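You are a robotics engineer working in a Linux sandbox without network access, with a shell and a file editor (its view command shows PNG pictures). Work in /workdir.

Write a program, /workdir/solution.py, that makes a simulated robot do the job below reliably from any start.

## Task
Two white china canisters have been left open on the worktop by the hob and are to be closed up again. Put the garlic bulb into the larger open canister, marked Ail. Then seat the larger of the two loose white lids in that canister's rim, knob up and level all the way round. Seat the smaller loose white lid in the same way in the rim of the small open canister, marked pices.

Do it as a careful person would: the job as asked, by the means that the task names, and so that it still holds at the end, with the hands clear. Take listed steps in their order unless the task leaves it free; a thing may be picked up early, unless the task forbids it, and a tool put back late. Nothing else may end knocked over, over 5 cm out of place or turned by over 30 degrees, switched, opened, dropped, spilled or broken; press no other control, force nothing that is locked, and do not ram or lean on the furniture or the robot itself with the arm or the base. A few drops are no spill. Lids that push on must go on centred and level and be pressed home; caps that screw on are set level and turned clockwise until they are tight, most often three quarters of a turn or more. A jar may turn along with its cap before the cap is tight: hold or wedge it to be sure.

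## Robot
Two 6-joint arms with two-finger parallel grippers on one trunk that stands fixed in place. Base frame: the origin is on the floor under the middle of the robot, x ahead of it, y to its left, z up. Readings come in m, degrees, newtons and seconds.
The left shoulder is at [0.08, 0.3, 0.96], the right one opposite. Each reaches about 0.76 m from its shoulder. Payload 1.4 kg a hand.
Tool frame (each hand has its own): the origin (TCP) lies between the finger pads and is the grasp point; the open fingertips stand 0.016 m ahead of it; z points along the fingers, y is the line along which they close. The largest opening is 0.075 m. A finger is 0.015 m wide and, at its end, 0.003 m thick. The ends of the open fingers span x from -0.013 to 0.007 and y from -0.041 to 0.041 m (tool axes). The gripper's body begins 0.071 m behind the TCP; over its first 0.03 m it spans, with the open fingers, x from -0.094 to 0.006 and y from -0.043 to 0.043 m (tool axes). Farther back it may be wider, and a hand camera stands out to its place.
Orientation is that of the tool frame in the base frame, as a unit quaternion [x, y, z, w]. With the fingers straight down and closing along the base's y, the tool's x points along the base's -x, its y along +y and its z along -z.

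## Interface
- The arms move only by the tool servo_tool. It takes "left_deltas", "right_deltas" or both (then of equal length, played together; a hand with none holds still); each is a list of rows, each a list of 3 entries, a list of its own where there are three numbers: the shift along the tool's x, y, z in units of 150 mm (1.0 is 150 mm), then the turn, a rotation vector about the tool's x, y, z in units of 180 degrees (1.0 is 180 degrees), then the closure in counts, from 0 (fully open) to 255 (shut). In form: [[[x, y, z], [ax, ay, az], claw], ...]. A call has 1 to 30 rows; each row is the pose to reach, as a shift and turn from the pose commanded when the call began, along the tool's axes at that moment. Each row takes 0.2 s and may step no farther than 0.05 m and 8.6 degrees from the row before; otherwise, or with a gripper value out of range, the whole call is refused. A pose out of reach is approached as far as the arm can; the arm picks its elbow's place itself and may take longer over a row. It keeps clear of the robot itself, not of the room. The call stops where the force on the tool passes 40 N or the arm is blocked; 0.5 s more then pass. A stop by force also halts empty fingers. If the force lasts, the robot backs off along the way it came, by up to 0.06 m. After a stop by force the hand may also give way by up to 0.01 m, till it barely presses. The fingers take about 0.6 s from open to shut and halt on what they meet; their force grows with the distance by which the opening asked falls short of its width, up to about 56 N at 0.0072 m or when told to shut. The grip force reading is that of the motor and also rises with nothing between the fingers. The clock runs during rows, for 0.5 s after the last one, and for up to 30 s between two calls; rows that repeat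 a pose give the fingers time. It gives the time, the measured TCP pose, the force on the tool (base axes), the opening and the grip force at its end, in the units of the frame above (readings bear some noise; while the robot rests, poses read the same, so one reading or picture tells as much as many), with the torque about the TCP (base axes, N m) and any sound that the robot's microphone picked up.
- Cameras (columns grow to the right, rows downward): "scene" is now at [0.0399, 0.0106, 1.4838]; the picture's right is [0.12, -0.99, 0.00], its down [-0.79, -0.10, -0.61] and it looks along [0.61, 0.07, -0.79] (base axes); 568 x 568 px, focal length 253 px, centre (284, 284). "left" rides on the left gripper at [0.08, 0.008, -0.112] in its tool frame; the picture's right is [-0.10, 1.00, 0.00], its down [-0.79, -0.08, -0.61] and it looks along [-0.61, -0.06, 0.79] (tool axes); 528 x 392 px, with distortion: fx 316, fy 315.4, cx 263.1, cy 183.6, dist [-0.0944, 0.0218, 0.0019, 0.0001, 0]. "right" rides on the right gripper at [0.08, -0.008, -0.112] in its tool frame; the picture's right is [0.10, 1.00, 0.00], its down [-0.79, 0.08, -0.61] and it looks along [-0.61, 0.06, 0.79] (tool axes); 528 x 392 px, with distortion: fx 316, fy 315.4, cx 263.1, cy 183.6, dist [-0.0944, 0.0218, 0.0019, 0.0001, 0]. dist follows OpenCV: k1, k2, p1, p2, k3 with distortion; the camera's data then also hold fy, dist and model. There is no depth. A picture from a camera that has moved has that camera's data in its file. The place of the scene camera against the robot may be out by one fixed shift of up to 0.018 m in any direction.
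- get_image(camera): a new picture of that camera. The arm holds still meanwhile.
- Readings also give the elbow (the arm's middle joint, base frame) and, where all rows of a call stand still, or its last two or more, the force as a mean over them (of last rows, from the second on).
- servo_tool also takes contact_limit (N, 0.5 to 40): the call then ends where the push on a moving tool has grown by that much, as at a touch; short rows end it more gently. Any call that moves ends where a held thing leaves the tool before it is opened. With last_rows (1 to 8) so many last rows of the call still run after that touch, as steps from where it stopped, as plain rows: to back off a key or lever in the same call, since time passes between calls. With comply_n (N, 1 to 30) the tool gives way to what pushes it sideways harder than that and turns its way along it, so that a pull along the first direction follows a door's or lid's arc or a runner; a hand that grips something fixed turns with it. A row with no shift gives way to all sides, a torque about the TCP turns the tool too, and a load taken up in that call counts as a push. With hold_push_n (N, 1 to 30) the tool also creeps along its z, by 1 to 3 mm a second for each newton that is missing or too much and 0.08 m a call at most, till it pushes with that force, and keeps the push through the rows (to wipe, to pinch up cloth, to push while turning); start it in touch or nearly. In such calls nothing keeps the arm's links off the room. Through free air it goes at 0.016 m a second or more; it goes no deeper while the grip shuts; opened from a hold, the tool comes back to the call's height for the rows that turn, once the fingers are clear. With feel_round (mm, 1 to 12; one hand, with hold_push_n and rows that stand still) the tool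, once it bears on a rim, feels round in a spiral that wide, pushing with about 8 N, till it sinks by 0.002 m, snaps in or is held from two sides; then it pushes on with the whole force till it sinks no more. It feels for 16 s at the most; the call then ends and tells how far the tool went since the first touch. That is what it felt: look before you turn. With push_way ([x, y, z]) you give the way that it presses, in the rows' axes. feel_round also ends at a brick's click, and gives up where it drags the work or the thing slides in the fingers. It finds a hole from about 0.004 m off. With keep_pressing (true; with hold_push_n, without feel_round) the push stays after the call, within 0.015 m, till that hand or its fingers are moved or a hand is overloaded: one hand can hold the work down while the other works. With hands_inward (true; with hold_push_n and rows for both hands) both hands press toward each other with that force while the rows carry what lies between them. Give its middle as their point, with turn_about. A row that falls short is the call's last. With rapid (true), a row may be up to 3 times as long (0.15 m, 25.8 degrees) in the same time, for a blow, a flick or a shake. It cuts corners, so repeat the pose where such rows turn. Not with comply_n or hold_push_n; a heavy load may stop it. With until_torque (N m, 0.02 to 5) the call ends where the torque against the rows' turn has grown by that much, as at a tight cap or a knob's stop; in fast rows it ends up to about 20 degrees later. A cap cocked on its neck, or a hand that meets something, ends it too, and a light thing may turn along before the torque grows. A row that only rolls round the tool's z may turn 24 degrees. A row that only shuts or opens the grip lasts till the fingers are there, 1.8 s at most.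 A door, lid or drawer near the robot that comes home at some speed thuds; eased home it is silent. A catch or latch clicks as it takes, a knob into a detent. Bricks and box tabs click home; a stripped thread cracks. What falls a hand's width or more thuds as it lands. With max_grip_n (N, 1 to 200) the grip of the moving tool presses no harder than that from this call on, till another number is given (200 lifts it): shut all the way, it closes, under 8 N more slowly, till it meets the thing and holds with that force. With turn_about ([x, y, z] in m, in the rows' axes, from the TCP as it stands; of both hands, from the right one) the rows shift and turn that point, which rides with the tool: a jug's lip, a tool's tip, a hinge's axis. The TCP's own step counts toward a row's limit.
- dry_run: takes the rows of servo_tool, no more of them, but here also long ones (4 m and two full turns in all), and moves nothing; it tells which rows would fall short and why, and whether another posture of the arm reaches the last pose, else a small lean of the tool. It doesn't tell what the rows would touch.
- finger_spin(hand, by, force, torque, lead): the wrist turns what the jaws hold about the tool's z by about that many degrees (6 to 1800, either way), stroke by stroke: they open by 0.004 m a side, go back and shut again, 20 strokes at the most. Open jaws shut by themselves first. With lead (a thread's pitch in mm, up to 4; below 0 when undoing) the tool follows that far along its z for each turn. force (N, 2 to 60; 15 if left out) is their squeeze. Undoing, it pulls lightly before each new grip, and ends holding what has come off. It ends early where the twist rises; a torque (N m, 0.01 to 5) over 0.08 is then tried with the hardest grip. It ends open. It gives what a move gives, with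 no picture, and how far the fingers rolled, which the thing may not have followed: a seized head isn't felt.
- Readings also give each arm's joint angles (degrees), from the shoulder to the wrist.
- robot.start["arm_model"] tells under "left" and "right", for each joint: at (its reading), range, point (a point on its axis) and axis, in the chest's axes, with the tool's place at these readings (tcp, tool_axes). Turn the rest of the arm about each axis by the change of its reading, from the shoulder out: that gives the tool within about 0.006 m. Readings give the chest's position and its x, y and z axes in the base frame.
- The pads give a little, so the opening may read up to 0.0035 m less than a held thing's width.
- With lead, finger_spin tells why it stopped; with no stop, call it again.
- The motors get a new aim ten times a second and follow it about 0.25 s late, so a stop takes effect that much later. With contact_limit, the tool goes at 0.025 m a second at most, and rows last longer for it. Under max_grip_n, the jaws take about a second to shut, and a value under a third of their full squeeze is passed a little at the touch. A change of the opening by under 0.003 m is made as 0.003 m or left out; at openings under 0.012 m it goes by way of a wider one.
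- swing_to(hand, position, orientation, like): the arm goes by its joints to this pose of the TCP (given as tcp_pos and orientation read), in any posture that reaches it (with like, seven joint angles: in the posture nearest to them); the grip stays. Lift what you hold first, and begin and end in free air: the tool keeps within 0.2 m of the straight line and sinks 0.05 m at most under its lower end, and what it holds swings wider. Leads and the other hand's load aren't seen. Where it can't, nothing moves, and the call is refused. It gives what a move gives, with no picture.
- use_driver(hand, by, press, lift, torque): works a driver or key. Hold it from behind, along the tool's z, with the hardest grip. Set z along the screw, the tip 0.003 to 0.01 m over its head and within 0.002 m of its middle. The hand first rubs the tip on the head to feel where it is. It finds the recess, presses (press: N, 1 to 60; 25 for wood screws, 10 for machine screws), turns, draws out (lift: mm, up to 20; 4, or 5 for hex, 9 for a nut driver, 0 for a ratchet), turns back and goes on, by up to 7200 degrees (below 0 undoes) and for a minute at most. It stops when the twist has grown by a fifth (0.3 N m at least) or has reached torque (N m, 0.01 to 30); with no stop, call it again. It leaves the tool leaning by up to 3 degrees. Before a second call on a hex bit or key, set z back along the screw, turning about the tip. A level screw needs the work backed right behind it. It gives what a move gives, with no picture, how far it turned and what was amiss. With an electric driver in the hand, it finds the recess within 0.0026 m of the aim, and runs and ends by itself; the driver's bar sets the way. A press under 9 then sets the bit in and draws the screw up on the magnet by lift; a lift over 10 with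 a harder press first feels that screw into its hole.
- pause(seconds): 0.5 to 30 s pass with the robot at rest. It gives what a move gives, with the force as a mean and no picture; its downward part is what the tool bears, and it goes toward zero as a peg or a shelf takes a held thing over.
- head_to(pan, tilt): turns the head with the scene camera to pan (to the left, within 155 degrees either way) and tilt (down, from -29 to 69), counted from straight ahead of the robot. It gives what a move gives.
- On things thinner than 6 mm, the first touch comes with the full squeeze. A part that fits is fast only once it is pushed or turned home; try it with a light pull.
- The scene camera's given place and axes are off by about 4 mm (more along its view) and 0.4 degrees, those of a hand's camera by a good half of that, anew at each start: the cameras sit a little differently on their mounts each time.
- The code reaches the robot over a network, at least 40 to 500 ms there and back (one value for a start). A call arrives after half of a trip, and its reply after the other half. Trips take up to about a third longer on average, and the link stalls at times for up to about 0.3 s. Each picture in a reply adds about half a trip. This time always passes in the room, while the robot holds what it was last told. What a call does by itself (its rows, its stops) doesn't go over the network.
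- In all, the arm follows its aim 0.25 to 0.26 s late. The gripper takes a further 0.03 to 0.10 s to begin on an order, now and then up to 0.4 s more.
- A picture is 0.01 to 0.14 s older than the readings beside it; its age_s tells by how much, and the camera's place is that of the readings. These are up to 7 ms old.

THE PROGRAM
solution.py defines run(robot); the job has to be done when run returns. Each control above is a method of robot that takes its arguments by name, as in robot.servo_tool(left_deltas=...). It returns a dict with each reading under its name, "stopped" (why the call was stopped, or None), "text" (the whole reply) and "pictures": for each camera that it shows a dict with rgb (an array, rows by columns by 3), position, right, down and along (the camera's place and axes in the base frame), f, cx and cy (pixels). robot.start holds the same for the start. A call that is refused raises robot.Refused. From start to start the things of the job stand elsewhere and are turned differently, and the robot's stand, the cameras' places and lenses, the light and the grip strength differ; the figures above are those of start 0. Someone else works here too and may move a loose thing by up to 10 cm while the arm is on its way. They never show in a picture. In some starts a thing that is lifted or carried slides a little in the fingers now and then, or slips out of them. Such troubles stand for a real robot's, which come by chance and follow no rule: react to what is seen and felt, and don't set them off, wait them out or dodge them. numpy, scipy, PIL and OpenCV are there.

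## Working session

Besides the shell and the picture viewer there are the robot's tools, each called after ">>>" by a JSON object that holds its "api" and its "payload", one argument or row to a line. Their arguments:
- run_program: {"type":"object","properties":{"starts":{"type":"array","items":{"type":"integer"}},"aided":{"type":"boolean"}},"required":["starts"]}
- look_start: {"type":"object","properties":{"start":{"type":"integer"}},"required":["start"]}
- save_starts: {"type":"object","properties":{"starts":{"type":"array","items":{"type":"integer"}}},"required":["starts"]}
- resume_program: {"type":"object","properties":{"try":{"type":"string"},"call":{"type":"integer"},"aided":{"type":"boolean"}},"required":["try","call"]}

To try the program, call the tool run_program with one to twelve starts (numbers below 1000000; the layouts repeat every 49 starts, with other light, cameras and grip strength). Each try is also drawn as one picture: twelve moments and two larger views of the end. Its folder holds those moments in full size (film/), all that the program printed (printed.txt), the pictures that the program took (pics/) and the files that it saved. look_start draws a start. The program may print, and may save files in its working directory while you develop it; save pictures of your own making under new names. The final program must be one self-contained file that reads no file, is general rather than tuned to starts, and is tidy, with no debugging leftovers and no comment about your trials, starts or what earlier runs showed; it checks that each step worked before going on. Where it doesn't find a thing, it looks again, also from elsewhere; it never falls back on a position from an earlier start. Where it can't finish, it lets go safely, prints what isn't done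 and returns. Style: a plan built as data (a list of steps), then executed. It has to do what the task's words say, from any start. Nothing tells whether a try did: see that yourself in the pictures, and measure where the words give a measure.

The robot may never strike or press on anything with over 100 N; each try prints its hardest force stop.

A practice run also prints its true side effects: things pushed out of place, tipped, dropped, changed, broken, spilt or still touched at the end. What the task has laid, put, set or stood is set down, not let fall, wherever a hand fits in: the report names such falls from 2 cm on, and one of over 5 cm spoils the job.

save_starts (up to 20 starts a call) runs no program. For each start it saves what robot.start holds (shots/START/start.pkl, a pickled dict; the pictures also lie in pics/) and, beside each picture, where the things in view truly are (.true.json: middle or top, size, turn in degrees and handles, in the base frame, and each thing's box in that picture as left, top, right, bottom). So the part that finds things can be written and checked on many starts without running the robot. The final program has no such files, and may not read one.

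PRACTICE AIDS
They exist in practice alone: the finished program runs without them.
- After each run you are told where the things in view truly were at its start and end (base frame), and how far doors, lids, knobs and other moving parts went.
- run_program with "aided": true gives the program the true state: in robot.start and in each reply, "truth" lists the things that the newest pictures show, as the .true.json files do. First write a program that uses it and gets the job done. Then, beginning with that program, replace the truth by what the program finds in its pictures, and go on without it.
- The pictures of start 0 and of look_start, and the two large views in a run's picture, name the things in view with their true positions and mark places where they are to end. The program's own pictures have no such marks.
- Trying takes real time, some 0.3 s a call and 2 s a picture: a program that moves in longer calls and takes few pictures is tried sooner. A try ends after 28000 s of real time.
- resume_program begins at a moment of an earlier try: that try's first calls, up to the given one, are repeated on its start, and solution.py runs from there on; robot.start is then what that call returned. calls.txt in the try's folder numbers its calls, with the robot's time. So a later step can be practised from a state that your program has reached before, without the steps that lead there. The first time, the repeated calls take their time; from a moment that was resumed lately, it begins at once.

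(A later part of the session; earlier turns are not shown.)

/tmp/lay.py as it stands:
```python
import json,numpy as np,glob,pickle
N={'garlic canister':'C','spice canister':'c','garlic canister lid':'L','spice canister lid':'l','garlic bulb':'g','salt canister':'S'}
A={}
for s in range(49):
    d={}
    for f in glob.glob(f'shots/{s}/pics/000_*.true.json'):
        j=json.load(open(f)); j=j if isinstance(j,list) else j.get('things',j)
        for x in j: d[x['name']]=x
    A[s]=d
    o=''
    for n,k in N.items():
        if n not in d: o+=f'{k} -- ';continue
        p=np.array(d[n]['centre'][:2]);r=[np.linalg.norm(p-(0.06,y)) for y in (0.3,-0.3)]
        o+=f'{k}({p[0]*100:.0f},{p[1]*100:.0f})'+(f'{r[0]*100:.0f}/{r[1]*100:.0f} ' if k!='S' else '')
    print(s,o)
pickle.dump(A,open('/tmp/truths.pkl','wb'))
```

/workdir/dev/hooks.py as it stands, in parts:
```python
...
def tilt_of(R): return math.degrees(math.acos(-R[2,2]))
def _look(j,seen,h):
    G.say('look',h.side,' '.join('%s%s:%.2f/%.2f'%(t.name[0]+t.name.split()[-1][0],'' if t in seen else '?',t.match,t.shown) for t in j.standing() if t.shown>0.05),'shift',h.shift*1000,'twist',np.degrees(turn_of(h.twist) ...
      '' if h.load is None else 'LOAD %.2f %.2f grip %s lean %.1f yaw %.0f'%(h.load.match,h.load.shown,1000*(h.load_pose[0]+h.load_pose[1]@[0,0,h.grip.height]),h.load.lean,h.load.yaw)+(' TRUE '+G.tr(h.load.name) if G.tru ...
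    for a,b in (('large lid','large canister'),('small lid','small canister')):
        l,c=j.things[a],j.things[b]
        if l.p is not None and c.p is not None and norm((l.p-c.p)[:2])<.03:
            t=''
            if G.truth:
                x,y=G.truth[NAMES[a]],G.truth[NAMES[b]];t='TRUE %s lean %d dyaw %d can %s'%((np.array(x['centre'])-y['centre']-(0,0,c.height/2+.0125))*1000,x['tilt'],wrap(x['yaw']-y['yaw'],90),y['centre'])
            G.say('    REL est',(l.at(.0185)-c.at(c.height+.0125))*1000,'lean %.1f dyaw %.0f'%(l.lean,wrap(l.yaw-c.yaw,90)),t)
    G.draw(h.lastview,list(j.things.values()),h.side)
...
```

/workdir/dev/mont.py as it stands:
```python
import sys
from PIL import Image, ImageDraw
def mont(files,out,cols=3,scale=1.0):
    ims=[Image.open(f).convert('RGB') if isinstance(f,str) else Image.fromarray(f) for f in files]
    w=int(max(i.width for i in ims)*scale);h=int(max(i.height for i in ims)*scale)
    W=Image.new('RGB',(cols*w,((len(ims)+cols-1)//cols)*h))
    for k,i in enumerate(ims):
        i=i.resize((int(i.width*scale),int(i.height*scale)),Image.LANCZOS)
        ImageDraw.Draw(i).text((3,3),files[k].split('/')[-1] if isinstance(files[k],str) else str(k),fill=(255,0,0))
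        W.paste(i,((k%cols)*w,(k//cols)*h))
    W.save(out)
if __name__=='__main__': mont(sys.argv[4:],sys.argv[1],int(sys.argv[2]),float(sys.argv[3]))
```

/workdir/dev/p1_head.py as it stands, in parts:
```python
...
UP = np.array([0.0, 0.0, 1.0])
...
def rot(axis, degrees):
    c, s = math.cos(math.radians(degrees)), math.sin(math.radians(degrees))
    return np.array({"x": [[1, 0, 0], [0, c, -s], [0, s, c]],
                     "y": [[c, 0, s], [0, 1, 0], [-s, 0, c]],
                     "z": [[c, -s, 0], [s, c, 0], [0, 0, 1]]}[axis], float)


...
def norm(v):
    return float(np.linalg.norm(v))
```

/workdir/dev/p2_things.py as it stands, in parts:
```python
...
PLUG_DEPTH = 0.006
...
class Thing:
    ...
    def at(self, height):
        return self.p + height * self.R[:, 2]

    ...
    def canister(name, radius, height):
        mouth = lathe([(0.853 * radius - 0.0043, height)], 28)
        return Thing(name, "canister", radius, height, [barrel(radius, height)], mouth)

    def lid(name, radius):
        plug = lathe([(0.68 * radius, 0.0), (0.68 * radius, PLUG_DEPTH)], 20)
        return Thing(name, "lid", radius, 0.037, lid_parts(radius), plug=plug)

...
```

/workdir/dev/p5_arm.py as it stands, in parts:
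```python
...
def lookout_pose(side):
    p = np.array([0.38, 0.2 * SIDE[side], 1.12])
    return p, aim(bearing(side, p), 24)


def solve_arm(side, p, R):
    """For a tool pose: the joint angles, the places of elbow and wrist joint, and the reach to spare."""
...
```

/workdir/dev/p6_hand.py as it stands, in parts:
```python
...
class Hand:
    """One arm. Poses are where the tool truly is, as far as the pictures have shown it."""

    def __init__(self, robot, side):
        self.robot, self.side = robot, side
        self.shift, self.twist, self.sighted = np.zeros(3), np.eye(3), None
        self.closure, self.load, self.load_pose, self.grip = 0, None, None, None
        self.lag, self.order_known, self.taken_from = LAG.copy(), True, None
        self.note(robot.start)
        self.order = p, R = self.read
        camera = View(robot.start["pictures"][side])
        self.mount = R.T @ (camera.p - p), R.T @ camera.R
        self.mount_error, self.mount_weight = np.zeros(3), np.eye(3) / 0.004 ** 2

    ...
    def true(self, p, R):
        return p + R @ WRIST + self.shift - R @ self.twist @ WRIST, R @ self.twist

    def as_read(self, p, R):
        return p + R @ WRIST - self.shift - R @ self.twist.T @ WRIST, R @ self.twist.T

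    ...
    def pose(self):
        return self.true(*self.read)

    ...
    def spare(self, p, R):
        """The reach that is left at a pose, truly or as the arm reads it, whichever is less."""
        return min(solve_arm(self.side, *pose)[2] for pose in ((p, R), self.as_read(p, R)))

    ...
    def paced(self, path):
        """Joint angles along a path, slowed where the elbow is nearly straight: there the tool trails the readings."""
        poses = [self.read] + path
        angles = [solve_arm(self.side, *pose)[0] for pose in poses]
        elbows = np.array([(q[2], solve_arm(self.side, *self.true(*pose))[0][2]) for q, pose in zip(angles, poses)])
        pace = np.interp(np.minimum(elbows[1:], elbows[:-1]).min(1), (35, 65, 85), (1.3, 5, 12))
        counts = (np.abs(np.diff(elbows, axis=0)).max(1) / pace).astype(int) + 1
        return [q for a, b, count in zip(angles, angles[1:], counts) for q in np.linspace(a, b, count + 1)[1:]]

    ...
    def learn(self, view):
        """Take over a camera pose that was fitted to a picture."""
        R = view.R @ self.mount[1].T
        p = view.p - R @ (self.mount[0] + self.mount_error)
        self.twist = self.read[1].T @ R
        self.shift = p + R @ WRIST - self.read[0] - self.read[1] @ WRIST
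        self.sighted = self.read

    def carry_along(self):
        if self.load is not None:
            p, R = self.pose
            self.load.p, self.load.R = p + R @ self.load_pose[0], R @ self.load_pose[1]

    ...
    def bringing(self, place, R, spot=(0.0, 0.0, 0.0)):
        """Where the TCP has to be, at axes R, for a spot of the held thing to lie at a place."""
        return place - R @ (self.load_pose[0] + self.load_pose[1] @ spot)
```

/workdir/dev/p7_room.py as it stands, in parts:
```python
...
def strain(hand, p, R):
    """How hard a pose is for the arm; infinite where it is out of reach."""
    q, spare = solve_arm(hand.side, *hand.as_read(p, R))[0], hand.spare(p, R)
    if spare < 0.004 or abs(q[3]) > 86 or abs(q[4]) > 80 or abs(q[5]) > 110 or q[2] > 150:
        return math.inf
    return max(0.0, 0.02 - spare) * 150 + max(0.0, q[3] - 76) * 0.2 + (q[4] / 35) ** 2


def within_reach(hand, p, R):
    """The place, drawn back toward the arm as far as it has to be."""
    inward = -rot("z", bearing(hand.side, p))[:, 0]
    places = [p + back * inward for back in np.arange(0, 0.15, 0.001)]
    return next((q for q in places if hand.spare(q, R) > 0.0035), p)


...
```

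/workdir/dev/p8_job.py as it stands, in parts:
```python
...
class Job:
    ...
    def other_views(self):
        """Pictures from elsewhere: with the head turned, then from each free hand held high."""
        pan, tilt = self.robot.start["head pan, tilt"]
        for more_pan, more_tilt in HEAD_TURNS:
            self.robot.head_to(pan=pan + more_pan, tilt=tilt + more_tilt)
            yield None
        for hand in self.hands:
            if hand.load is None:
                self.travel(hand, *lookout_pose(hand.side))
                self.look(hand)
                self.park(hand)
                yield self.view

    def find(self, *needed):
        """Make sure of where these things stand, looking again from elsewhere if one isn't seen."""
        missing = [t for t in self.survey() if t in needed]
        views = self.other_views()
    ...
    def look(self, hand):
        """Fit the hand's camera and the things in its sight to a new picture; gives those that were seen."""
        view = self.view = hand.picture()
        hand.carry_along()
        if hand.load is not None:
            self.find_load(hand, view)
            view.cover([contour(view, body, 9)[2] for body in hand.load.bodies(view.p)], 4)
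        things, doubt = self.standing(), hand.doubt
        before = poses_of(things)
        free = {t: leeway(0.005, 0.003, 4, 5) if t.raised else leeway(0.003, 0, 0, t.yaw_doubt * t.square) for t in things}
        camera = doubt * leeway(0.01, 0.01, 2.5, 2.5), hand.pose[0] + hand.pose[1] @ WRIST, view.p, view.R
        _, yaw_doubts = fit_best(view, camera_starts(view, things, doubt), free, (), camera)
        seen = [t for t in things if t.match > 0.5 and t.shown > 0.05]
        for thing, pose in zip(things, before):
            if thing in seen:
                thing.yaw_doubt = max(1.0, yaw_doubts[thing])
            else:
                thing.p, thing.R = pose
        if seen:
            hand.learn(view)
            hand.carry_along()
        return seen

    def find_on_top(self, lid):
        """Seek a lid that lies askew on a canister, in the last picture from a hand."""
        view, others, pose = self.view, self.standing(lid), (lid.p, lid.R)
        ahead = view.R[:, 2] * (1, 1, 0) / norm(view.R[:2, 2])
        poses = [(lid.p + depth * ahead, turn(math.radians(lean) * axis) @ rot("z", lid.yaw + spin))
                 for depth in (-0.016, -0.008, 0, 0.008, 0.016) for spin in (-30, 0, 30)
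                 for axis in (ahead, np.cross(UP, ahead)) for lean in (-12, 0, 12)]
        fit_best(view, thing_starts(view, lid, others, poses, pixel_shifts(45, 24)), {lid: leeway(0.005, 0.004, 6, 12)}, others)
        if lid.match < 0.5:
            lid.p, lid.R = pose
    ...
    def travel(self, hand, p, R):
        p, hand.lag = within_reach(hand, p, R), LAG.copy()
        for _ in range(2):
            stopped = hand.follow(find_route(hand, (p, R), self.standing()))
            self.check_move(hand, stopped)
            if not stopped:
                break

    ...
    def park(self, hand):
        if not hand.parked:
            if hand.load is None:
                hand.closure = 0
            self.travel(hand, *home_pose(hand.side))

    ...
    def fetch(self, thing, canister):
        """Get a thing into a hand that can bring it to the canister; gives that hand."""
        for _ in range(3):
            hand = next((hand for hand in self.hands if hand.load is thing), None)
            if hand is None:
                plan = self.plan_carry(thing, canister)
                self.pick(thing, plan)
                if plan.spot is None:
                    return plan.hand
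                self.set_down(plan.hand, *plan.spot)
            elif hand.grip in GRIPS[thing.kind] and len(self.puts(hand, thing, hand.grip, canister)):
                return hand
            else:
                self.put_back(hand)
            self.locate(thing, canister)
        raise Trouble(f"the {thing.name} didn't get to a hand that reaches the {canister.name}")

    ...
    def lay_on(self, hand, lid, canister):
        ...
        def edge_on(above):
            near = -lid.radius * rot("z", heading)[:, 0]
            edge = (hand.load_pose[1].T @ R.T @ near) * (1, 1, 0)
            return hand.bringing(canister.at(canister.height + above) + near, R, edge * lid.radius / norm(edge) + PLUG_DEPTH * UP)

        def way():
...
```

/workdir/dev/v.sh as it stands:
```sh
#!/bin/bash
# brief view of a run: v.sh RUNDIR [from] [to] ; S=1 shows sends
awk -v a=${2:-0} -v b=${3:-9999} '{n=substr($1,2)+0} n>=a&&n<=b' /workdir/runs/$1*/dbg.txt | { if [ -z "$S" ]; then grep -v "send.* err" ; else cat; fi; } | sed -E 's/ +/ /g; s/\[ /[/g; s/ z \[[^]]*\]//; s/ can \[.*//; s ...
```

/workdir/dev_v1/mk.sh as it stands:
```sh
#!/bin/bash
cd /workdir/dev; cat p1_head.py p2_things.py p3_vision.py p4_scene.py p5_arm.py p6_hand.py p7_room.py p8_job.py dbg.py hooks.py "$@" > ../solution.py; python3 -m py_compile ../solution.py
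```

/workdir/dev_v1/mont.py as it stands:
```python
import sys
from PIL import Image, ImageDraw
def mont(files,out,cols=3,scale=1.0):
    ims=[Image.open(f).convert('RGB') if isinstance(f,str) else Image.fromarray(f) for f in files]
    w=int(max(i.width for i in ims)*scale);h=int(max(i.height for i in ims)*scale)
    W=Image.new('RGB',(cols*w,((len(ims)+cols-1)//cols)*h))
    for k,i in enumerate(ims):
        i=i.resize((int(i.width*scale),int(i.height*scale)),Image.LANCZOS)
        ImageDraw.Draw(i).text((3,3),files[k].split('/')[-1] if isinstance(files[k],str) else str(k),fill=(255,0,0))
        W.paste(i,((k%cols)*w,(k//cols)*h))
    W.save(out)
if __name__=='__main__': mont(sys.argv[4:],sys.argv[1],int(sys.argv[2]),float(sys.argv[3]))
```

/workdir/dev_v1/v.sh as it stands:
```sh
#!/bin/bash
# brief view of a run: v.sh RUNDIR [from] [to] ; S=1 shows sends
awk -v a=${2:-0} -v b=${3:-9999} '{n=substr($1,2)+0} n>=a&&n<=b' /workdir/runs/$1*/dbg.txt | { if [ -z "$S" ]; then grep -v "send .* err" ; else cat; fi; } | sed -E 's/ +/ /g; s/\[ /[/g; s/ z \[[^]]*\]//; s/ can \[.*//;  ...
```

>>> {"api": "run_program", "payload": {
  "starts": [24,5,39],
  "aided": true
}}

```text
start 24: the program ran to its end; ended at 193 s after 88 calls; force stops 0; side effects: none; picture: runs/021_start24/film.png
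truly, at the start (base frame, m): garlic bulb middle [0.71, 0.288, 0.926], turned -54.0 degrees; garlic canister middle [0.72, -0.076, 0.955], turned 41.0 degrees; garlic canister lid middle [0.495, 0.034, 0.918], turned -166.0 degrees; spice canister lid middle [0.555, 0.169, 0.918], turned 11.0 degrees; spice canister middle [0.738, 0.095, 0.944], turned -53.0 degrees; dishwasher program dial middle [0.53, -0.102, 0.777], turned to 0.0 degrees (shut 0.0, open 240.0); dishwasher power button middle [0.494, -0.053, 0.771], slid to -0.0 (shut 0.0, open 0.002); dishwasher start button middle [0.734, -0.294, 0.771], slid to -0.0 (shut 0.0, open 0.002)
truly, at the end (base frame, m): garlic canister middle [0.72, -0.077, 0.955], turned 41.0 degrees; garlic canister lid middle [0.719, -0.078, 1.022], turned 132.0 degrees; spice canister lid middle [0.733, 0.096, 1.0], turned 37.0 degrees; spice canister middle [0.738, 0.095, 0.944], turned -53.0 degrees
truly, parts that move: dishwasher program dial turns from 0 (shut) to 240 (open) degrees: 0 at the start, 0 to 0 on the way, 0 at the end; dishwasher power button slides from 0 (shut) to 2 (open) mm: -0 at the start, -0 to -0 on the way, -0 at the end; dishwasher start button slides from 0 (shut) to 2 (open) mm: -0 at the start, -0 to -0 on the way, -0 at the end

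start 5: the program ran to its end; ended at 308 s after 130 calls; force stops 0; side effects: none; picture: runs/021_start5/film.png
truly, at the start (base frame, m): garlic bulb middle [0.675, 0.147, 0.926], turned -4.0 degrees; garlic canister middle [0.78, -0.252, 0.955], turned 12.0 degrees; garlic canister lid middle [0.573, -0.053, 0.918], turned -140.0 degrees; spice canister lid middle [0.51, 0.128, 0.918], turned 40.0 degrees; spice canister middle [0.679, 0.004, 0.944], turned 108.0 degrees; dishwasher program dial middle [0.53, -0.102, 0.777], turned to 0.0 degrees (shut 0.0, open 240.0); dishwasher power button middle [0.494, -0.053, 0.771], slid to -0.0 (shut 0.0, open 0.002); dishwasher start button middle [0.734, -0.294, 0.771], slid to -0.0 (shut 0.0, open 0.002)
truly, at the end (base frame, m): garlic bulb middle [0.795, -0.251, 0.93], turned -72.0 degrees; garlic canister middle [0.78, -0.252, 0.955], turned 12.0 degrees; garlic canister lid middle [0.775, -0.252, 1.022], turned -165.0 degrees; spice canister lid middle [0.678, 0.005, 1.0], turned 18.0 degrees; spice canister middle [0.679, 0.004, 0.944], turned 108.0 degrees
truly, parts that move: dishwasher program dial turns from 0 (shut) to 240 (open) degrees: 0 at the start, 0 to 0 on the way, 0 at the end; dishwasher power button slides from 0 (shut) to 2 (open) mm: -0 at the start, -0 to -0 on the way, -0 at the end; dishwasher start button slides from 0 (shut) to 2 (open) mm: -0 at the start, -0 to -0 on the way, -0 at the end
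seat the large lid on the large canister: the right hand doesn't see the large canister where it was
seat the small lid on the small canister: the right hand doesn't see the small lid where it was

start 39: the program ran to its end; ended at 332 s after 147 calls; force stops 0; side effects: none; picture: runs/021_start39/film.png
truly, at the start (base frame, m): garlic bulb middle [0.738, 0.221, 0.926], turned 164.0 degrees; garlic canister middle [0.745, -0.042, 0.955], turned -70.0 degrees; garlic canister lid middle [0.521, -0.049, 0.918], turned 83.0 degrees; spice canister lid middle [0.56, 0.124, 0.918], turned -147.0 degrees; spice canister middle [0.705, 0.11, 0.944], turned 52.0 degrees; dishwasher program dial middle [0.601, -0.173, 0.777], turned to 0.0 degrees (shut 0.0, open 240.0)
truly, at the end (base frame, m): garlic canister middle [0.745, -0.042, 0.955], turned -70.0 degrees; garlic canister lid middle [0.743, -0.041, 1.022], turned 20.0 degrees; spice canister lid middle [0.706, 0.113, 1.0], turned -125.0 degrees; spice canister middle [0.705, 0.11, 0.944], turned 52.0 degrees
truly, parts that move: dishwasher program dial turns from 0 (shut) to 240 (open) degrees: 0 at the start, 0 to 0 on the way, 0 at the end
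put the garlic into the large canister: the right hand doesn't see the garlic where it was
seat the large lid on the large canister: the large lid isn't seated true
```

```bash
cd /workdir/dev; cat > t.sh <<'E'
#!/bin/bash
# context of each trouble: t.sh RUN [lines before]
for d in /workdir/runs/$1*; do echo "== $(basename $d)"; grep -v "send" $d/dbg.txt | sed -E 's/ +/ /g; s/\[ /[/g; s/ z \[[^]]*\]//; s/ can \[.*//; s/twist \[[^]]*\] //' | grep -B${2:-4} TROUBLE | cut -c1-${W:-190}; done
E
chmod +x t.sh; ./t.sh 021 7; grep -h "PLAN" ../runs/021*/dbg.txt | sed -E 's/ +/ /g'
```

```text
== 021_start24
== 021_start39
[18 50s] look left lc:0.82/0.41 shift [12.8 -10.7 -3.3] tilt 64 LOAD 0.78 0.74 grip [8.5 -0. -3.3] lean 8.5 yaw -3 TRUE [0.645, -0.079, 0.964] yaw 157 tilt 2
[21 55s] look left lc:0.75/0.37 shift [12.9 -11.6 -3.5] tilt 62 LOAD 0.65 0.77 grip [0.5 0. 4.8] lean 11.7 yaw -11 TRUE [0.643, -0.076, 0.939] yaw 158 tilt 3
[28 72s] survey lc(760,-42,23)0.80 sc(720,112,-27)0.81 ll(530,-51,-5)0.94 sl(569,124,30)0.98 gg(644,-68,-0)0.86 sc(900,-137,0)0.92
[28 72s] PLAN garlic cost 8.6 right grip 2/0 way [27.7 53. ] off bearing 6 off axis 28 None
[30 83s] look right lc:0.88/0.78 sc:0.70/0.46 ll:0.96/0.35 sl:0.83/0.52 gg:0.86/0.70 sc:0.90/0.38 shift [23.5 -8.3 -5.9] tilt 42 
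[32 89s] look right lc:0.86/0.60 sc:0.74/0.73 ll:0.96/0.13 sl:0.87/0.15 gg:0.72/0.61 sc:0.76/0.67 shift [24. -9.5 -6. ] tilt 53 
[34 92s] look right lc:0.90/0.24 sc:0.92/0.33 gg?:0.50/0.54 sc:0.92/0.59 shift [24.5 -9.8 -6.3] tilt 53 
[34 92s] TROUBLE the right hand doesn't see the garlic where it was
--
[75 186s] PUT [18. 84.] tilt now 82
[78 191s] look right lc:0.85/0.10 sc:0.93/0.18 shift [22. -8.1 -11.2] tilt 85 LOAD 0.90 0.80 grip [1.3 -0. 2.3] lean 25.9 yaw -68 TRUE [0.736, -0.045, 1.057] yaw 22 tilt 25
[78 191s] REL est [-10.1 -4.5 33.6] lean 25.9 dyaw 0 TRUE [-9. -3. 34.5] lean 25 dyaw 2
[85 202s] look right ll:0.91/0.51 sc:0.93/0.08 shift [23.5 -8.5 -10.9] tilt 83 
[85 202s] REL est [-5.4 -2.4 -0.8] lean 0.3 dyaw -0 TRUE [-6. -3. -0.5] lean 0 dyaw 2
[87 205s] look right lc:0.92/0.43 sc:0.72/1.00 ll:0.91/0.60 sc:0.83/1.00 shift [24.7 -9.8 -6.5] tilt 55 
[87 205s] REL est [-5.9 -3.5 0.2] lean 0.2 dyaw -0 TRUE [-6. -3. -0.5] lean 0 dyaw 2
[87 205s] TROUBLE the large lid isn't seated true
== 021_start5
[65 168s] look right sc:0.99/0.09 shift [16.8 -18.4 2. ] tilt 87 LOAD 0.82 0.81 grip [-0.2 0. 3.3] lean 27.8 yaw 13 TRUE [0.772, -0.257, 1.078] yaw -164 tilt 27
[65 168s] REL est [-13.4 -3.5 55.9] lean 27.8 dyaw -0 TRUE [-8. -5. 55.5] lean 27 dyaw 4
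[65 168s] PUT [4.6 88. ] tilt now 87
[68 173s] look right lc:0.85/0.08 shift [18.1 -19. -0.5] tilt 88 LOAD 0.84 0.81 grip [-0.2 0. 3.2] lean 28.7 yaw 14 TRUE [0.772, -0.255, 1.06] yaw -163 tilt 28
[68 173s] REL est [-9.4 -3.2 36. ] lean 28.7 dyaw 0 TRUE [-8. -3. 37.5] lean 28 dyaw 5
[71 177s] look right shift [18.1 -19. -0.5] tilt 89 LOAD 0.87 0.81 grip [-0.2 0. 3.1] lean 29.6 yaw 14 TRUE [0.768, -0.251, 1.066] yaw -163 tilt 29
[71 177s] REL est [-13.4 -0.3 42. ] lean 29.6 dyaw 1 TRUE [-12. 1. 43.5] lean 29 dyaw 5
[71 177s] TROUBLE the right hand doesn't see the large canister where it was
--
[91 219s] look right ll:0.91/0.33 sc:0.96/0.18 shift [18.6 -18.7 -1.3] tilt 84 
[91 219s] REL est [-2.9 0.2 -0.6] lean 0.9 dyaw 0 TRUE [-5. 0. -0.5] lean 0 dyaw 3
[93 222s] look right lc:0.95/0.25 sc:0.99/0.07 ll:0.99/0.42 sc:0.85/0.62 shift [18.6 -19.5 0.7] tilt 56 
[93 222s] REL est [-1.6 0.4 -0.4] lean 0.4 dyaw 1 TRUE [-5. 0. -0.5] lean 0 dyaw 3
[95 228s] survey lc(803,-269,13)0.80 sc(702,-11,18)0.88 sl(532,112,41)0.91 sc(943,-184,-0)0.85
[95 228s] PLAN small lid cost 7.1 right grip 2/0 way [47.1 56. ] off bearing 6 off axis 6 None
[97 234s] look right sc:0.70/0.41 sl?:0.27/1.00 shift [23.2 -19.8 -0.5] tilt 56 
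[97 234s] TROUBLE the right hand doesn't see the small lid where it was
[3 8s] PLAN garlic cost 9.8 left grip 2/0 way [-0.3 53. ] off bearing 0 off axis -0 None
[29 73s] PLAN large lid cost 9.6 right grip 2/0 way [74.2 56. ] off bearing 36 off axis -30 None
[56 132s] PLAN small lid cost 7.8 left grip 2/0 way [-38.2 56. ] off bearing -24 off axis 42 None
[3 7s] PLAN garlic cost 31.5 left grip 8/25 way [-24.4 62. ] off bearing -18 off axis -24 (array([65. , -7.5, 90. ]), 0)
[28 72s] PLAN garlic cost 8.6 right grip 2/0 way [27.7 53. ] off bearing 6 off axis 28 None
[38 102s] PLAN garlic cost 8.2 right grip 2/0 way [28. 53.] off bearing 6 off axis 28 None
[61 151s] PLAN large lid cost 18.5 right grip 2/0 way [77.4 59. ] off bearing 42 off axis -6 None
[91 215s] PLAN large lid cost 14.4 right grip 2/0 way [20.2 84. ] off bearing 0 off axis -1 None
[121 279s] PLAN small lid cost 4.7 left grip 2/0 way [-31.6 56. ] off bearing -12 off axis 26 None
[3 8s] PLAN garlic cost 17.9 left grip 2/0 way [-20.4 53. ] off bearing -6 off axis -20 (array([60., 5., 90.]), 0)
[25 69s] PLAN garlic cost 10.8 right grip 2/0 way [26.7 50. ] off bearing -6 off axis -10 None
[51 133s] PLAN large lid cost 19.2 right grip 2/0 way [29.8 59. ] off bearing 6 off axis -10 None
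[95 228s] PLAN small lid cost 7.1 right grip 2/0 way [47.1 56. ] off bearing 6 off axis 6 None
[101 244s] PLAN small lid cost 7.6 right grip 2/0 way [48.3 56. ] off bearing 0 off axis 9 None
```

```bash
cd /workdir/dev; ./v.sh 021_start5 95 104; python3 mont.py /tmp/m.png 3 0.5 ../runs/021_start5/d097_right.jpg ../runs/021_start39/d034_right.jpg ../runs/021_start5/d071_right.jpg  ../runs/021_start5/d093_right.jpg ../runs/021_start39/d018_left.jpg ../runs/021_start39/d078_right.jpg; cd ..; python3 /tmp/lay.py | cut -c1-150 | head -52
```

```text
[95 228s] survey lc(803,-269,13)0.80 sc(702,-11,18)0.88 sl(532,112,41)0.91 sc(943,-184,-0)0.85
[95 228s] PLAN small lid cost 7.1 right grip 2/0 way [47.1 56. ] off bearing 6 off axis 6 None
[97 234s] look right sc:0.70/0.41 sl?:0.27/1.00 shift [23.2 -19.8 -0.5] tilt 56 
[97 234s] TROUBLE the right hand doesn't see the small lid where it was
[101 244s] survey lc(803,-269,13)0.80 sc(702,-12,18)0.88 sl(486,179,39)0.91 sc(943,-184,-0)0.85
[101 244s] PLAN small lid cost 7.6 right grip 2/0 way [48.3 56. ] off bearing 0 off axis 9 None
[103 252s] look right sl:0.95/1.00 shift [19.6 -16.6 -1.5] tilt 56 
0 C(58,-14)68/54 c(65,12)61/72 L(44,0)49/49 l(34,15)32/53 g(58,24)53/75 S(78,-14)
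1 C(70,-0)70/70 c(56,22)50/72 L(55,-7)62/54 l(33,11)33/50 g(68,37)62/91 S -- 
2 C(52,-10)61/51 c(52,14)49/63 L(43,2)46/49 l(35,12)34/51 g(63,29)57/82 S(75,-7)
3 C(63,-2)65/63 c(62,24)56/77 L(52,13)49/62 l(48,32)42/75 g(57,38)52/85 S -- 
4 C(65,-10)71/62 c(64,8)62/69 L(50,0)53/53 l(47,27)41/70 g(65,27)59/81 S -- 
5 C(78,-25)91/72 c(68,0)69/69 L(57,-5)62/57 l(51,13)48/62 g(68,15)63/76 S -- 
6 C(66,-19)78/61 c(68,7)67/72 L(60,-2)63/61 l(47,1)51/52 g(64,27)58/81 S -- 
7 C(65,-12)73/62 c(71,8)68/75 L(50,-4)56/52 l(39,9)39/51 g(49,17)45/63 S(79,-20)
8 C(66,-19)77/61 c(74,2)73/75 L(55,-9)62/53 l(61,8)60/67 g(77,20)71/87 S -- 
9 C(63,-21)77/58 c(64,6)63/68 L(57,-5)62/57 l(37,12)35/52 g(50,14)47/63 S(76,-16)
10 C(66,-10)72/63 c(61,9)59/67 L(52,-5)58/52 l(45,2)48/51 g(68,21)62/80 S(82,-17)
11 C(70,5)68/73 c(62,22)57/76 L(49,8)49/58 l(51,27)45/73 g(60,33)54/83 S -- 
12 C(56,-0)59/59 c(56,24)51/74 L(44,9)43/55 l(35,16)32/55 g(51,34)45/79 S -- 
13 C(64,-15)74/60 c(63,11)60/70 L(51,-4)56/52 l(50,16)46/63 g(64,31)58/84 S(81,-18)
14 C(58,-12)67/55 c(68,7)66/72 L(46,3)49/52 l(54,15)50/65 g(68,23)62/81 S -- 
15 C(50,-15)63/47 c(65,-2)67/65 L(54,1)56/57 l(41,14)38/56 g(67,9)65/72 S(58,-32)
16 C(64,-19)76/59 c(60,5)60/64 L(50,-6)57/50 l(52,14)49/64 g(48,23)43/68 S -- 
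17 C(68,-14)76/64 c(67,9)65/73 L(50,-8)58/50 l(54,12)51/64 g(59,24)53/76 S -- 
18 C(57,-3)61/58 c(60,15)56/70 L(44,5)46/52 l(38,14)36/55 g(49,23)44/68 S(75,-7)
19 C(75,-13)82/71 c(68,-1)69/69 L(51,-10)60/49 l(56,4)56/60 g(73,19)68/83 S -- 
20 C(70,2)69/71 c(61,16)57/71 L(48,-0)52/51 l(44,11)43/56 g(69,32)63/88 S -- 
21 C(68,-1)69/68 c(60,10)58/67 L(49,2)51/53 l(46,17)42/62 g(72,26)66/86 S -- 
22 C(59,-17)71/54 c(60,15)56/70 L(46,-1)51/49 l(36,11)36/51 g(66,40)61/92 S -- 
23 C(67,-10)73/64 c(66,16)62/76 L(59,3)59/62 l(44,10)42/55 g(65,33)59/86 S -- 
24 C(72,-8)76/70 c(74,10)71/78 L(50,3)51/55 l(56,17)51/68 g(71,29)65/88 S -- 
25 C(64,-5)68/63 c(68,18)63/79 L(48,3)50/53 l(42,20)38/62 g(51,30)45/75 S(80,-12)
26 C(53,-12)63/50 c(62,5)61/66 L(45,-1)50/48 l(39,19)35/59 g(54,32)48/78 S(77,-9)
27 C(60,-16)72/56 c(73,-3)75/73 L(52,10)50/62 l(54,21)49/70 g(76,11)72/81 S(67,-30)
28 C(65,-15)74/61 c(70,7)68/73 L(55,9)53/62 l(43,17)39/60 g(66,38)61/91 S -- 
29 C(65,-15)74/61 c(67,12)64/74 L(47,-5)54/48 l(48,14)45/61 g(57,26)52/76 S -- 
30 C(62,-15)72/58 c(58,10)56/66 L(53,-4)58/54 l(47,5)48/53 g(55,27)49/75 S -- 
31 C(72,-14)80/68 c(69,14)65/77 L(50,-4)56/51 l(53,19)48/68 g(71,40)65/95 S -- 
32 C(63,-18)75/59 c(68,-0)69/69 L(54,-6)60/53 l(38,11)37/52 g(73,18)68/83 S(82,-17)
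33 C(54,-15)66/50 c(65,2)65/67 L(52,0)55/55 l(38,11)37/52 g(58,12)55/67 S(58,-32)
34 C(60,-19)73/55 c(62,-1)64/64 L(48,-0)51/51 l(39,16)36/56 g(76,6)74/78 S(63,-35)
35 C(60,-6)64/59 c(65,18)61/76 L(50,9)49/59 l(42,22)37/64 g(61,34)55/85 S(75,-10)
36 C(66,-18)76/61 c(68,12)64/75 L(57,-4)61/57 l(43,2)46/49 g(73,29)67/89 S -- 
37 C(57,-14)67/54 c(55,9)53/62 L(46,-3)52/48 l(40,12)38/54 g(67,29)61/85 S(78,-14)
38 C(56,-8)63/54 c(59,16)54/70 L(44,2)48/50 l(37,9)38/50 g(49,29)43/73 S(75,-10)
39 C(74,-4)77/73 c(70,11)67/76 L(52,-5)58/52 l(56,12)53/66 g(74,22)68/86 S -- 
40 C(49,-29)73/43 c(62,-13)71/59 L(48,-4)54/49 l(60,16)56/71 g(71,14)67/79 S(63,-35)
41 C(62,-9)68/60 c(63,19)58/76 L(46,11)44/57 l(42,21)37/62 g(59,31)53/81 S -- 
42 C(73,-6)76/71 c(63,10)60/69 L(44,3)46/50 l(53,16)49/65 g(60,32)54/82 S -- 
43 C(59,-15)70/55 c(68,11)65/74 L(49,3)51/54 l(42,13)40/56 g(50,22)45/68 S(77,-15)
44 C(69,-14)77/65 c(69,17)64/78 L(51,7)51/58 l(33,13)32/51 g(58,25)53/76 S -- 
45 C(54,-14)65/50 c(64,14)60/72 L(47,-2)52/49 l(43,10)42/54 g(54,32)48/78 S(75,-17)
46 C(58,-19)71/53 c(71,-2)73/71 L(54,-1)57/56 l(67,22)62/80 g(79,8)76/82 S(73,-33)
47 C(59,-11)67/56 c(65,14)61/74 L(46,-2)51/48 l(32,11)32/49 g(53,31)47/77 S(76,-16)
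48 C(67,-8)72/65 c(63,9)61/69 L(49,-3)54/51 l(44,10)43/55 g(57,25)51/75 S(82,-17)
```

View /tmp/m.png

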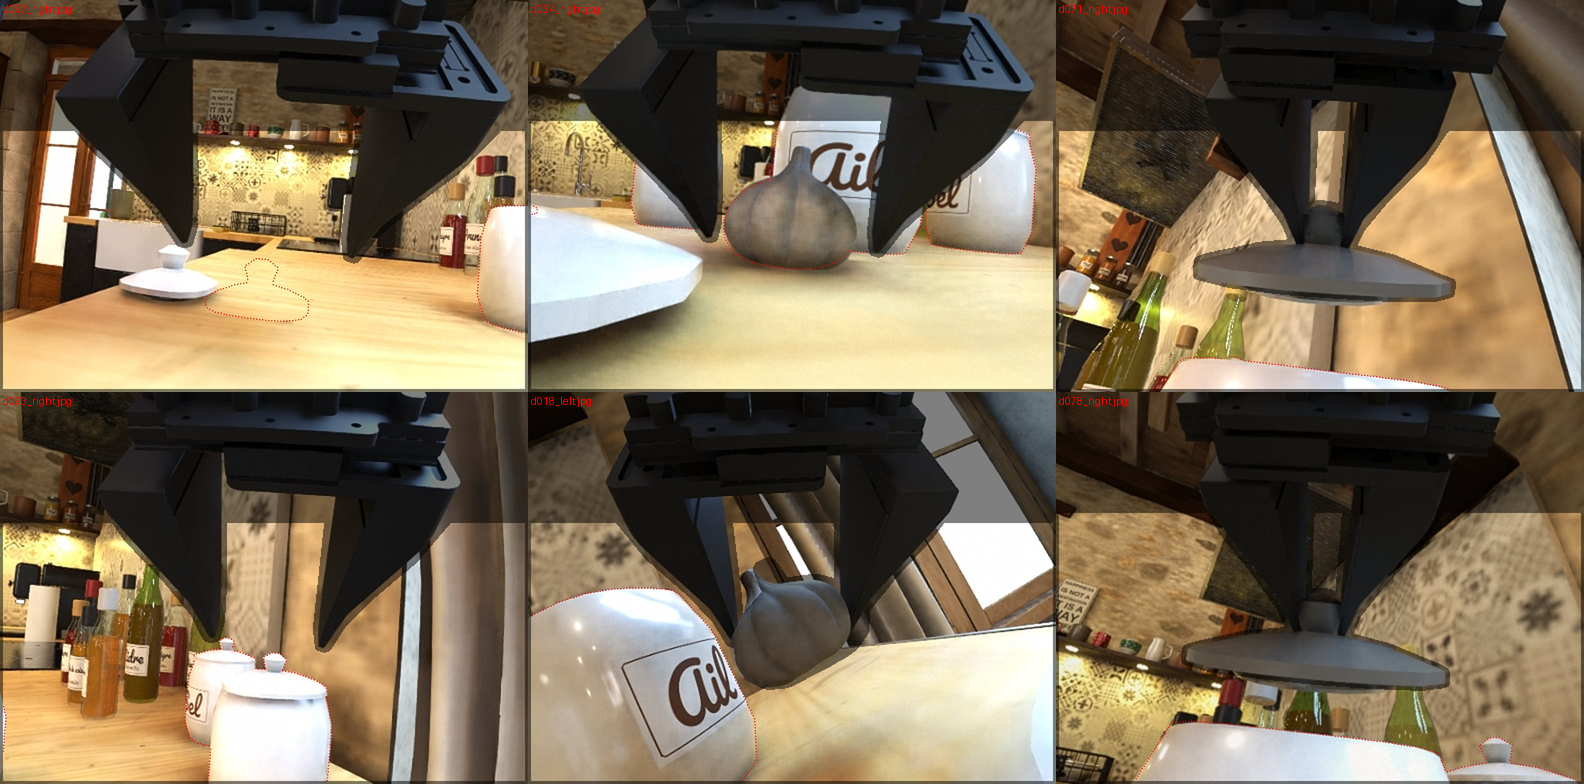

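```bash
cd /workdir/dev; python3 - <<'E'
s=open('p6_hand.py').read()
s=s.replace('''        self.shift, self.twist, self.sighted = np.zeros(3), np.eye(3), None
''','''        self.shift, self.twist, self.head_error, self.sighted = np.zeros(3), np.eye(3), np.zeros(3), None
''')
s=s.replace("for pose in ((p, R), self.as_read(p, R)))","for pose in ((p - self.head_error, R), self.as_read(p, R)))")
s=s.replace('''        poses = [self.read] + path
        angles = [solve_arm(self.side, *pose)[0] for pose in poses]
        elbows = np.array([(q[2], solve_arm(self.side, *self.true(*pose))[0][2]) for q, pose in zip(angles, poses)])
        pace = np.interp(np.minimum(elbows[1:], elbows[:-1]).min(1), (35, 65, 85), (1.3, 5, 12))
        counts = (np.abs(np.diff(elbows, axis=0)).max(1) / pace).astype(int) + 1
''','''        angles = np.array([solve_arm(self.side, *pose)[0] for pose in [self.read] + path])
        pace = np.interp(np.minimum(angles[1:, 2], angles[:-1, 2]), (35, 45, 65, 85), (0.6, 1.2, 5, 12))
        counts = (np.abs(np.diff(angles[:, 2])) / pace).astype(int) + 1
''')
s=s.replace('''"""One arm. Poses are where the tool truly is, as far as the pictures have shown it."""''','''"""One arm. Poses are where the pictures show the tool to be, among the things as the head places them."""''')
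open('p6_hand.py','w').write(s)
s=open('p7_room.py').read()
s=s.replace("if spare < 0.004 or","if spare < 0.005 or").replace("hand.spare(q, R) > 0.0035)","hand.spare(q, R) > 0.0045)")
s=s.replace("return max(0.0, 0.02 - spare) * 150 +","return (max(0.0, 0.025 - spare) / 0.009) ** 2 +")
open('p7_room.py','w').write(s)
s=open('p8_job.py').read()
s=s.replace('''        if seen:
            hand.learn(view)
            hand.carry_along()
        return seen
''','''        if seen:
            hand.learn(view)
            hand.carry_along()
            self.share_errors()
        return seen

    def share_errors(self):
        """Put what the errors of the hands have in common down to the place of the head's camera."""
        shifts = [hand.shift * (1, 1, 0) for hand in self.hands if hand.sighted is not None]
        for hand in self.hands:
            hand.head_error = np.sum(shifts, 0) / (len(shifts) + 0.3)
            if hand.sighted is None:
                hand.shift = hand.head_error
''')
s=s.replace("if t.match > 0.5 and t.shown > 0.05]","if t.match > (0.42 if t.kind == \"bulb\" else 0.5) and t.shown > 0.04]")
s=s.replace('''            if hand.load is None:
                self.travel(hand, *lookout_pose(hand.side))
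                self.look(hand)
                self.park(hand)
                yield self.view
''','''            if hand.load is None:
                yield self.look_out(hand)

    def look_out(self, hand):
        self.travel(hand, *lookout_pose(hand.side))
        self.look(hand)
        self.park(hand)
        return self.view
''')
s=s.replace('''        for _ in range(3):
            hand = next((hand for hand in self.hands if hand.load is thing), None)
''','''        for hand in self.hands:
            if hand.sighted is None:
                self.look_out(hand)
        for _ in range(3):
            hand = next((hand for hand in self.hands if hand.load is thing), None)
''')
s=s.replace('''            near = -lid.radius * rot("z", heading)[:, 0]
            edge = (hand.load_pose[1].T @ R.T @ near) * (1, 1, 0)
            return hand.bringing(canister.at(canister.height + above) + near, R, edge * lid.radius / norm(edge) + PLUG_DEPTH * UP)
''','''            near, axes = -rot("z", heading)[:, 0], R @ hand.load_pose[1]
            edge = (near @ axes) * (1, 1, 0)
            slide = np.clip(0.008 * near @ axes[:, 2], 0, 0.0025)
            return hand.bringing(canister.at(canister.height + above) + (lid.radius - slide) * near, R,
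                                 edge * lid.radius / norm(edge) + PLUG_DEPTH * UP)
''')
open('p8_job.py','w').write(s)
s=open('hooks.py').read()
s=s.replace("'tilt %.0f'%tilt_of(h.pose[1]),","'tilt %.0f s%.0f'%(tilt_of(h.pose[1]),solve_arm(h.side,*h.read)[2]*1000),")
open('hooks.py','w').write(s)
E
./mk.sh; export OMP_NUM_THREADS=1; sed -i 's/(.013 if t.kind==.lid. else .022)/(.013 if t.kind=="lid" else .03)/' fake.py; time python3 fake.py 5 46 27 8
```

```text
5 cpu 30 t 165 calls 105 g 10 L 1/-1 l 3/-1 {'top': -0.012, 'fall garlic': 0.097, 'fall large lid': 0.018} 
46 cpu 40 t 217 calls 130 g 4 L 0/-0 l 3/1 {'top': -0.014, 'fall garlic': 0.095, 'fall small lid': 0.01} 
27 cpu 44 t 228 calls 131 g 2 L 0/0 l 2/0 {'top': -0.017, 'fall garlic': 0.094, 'fall small lid': 0.01} 
8 cpu 36 t 188 calls 109 g 1 L 0/-0 l 2/0 {'top': -0.01, 'fall garlic': 0.093} 
real	1m18.153s
user	2m31.032s
sys	0m0.995s
```

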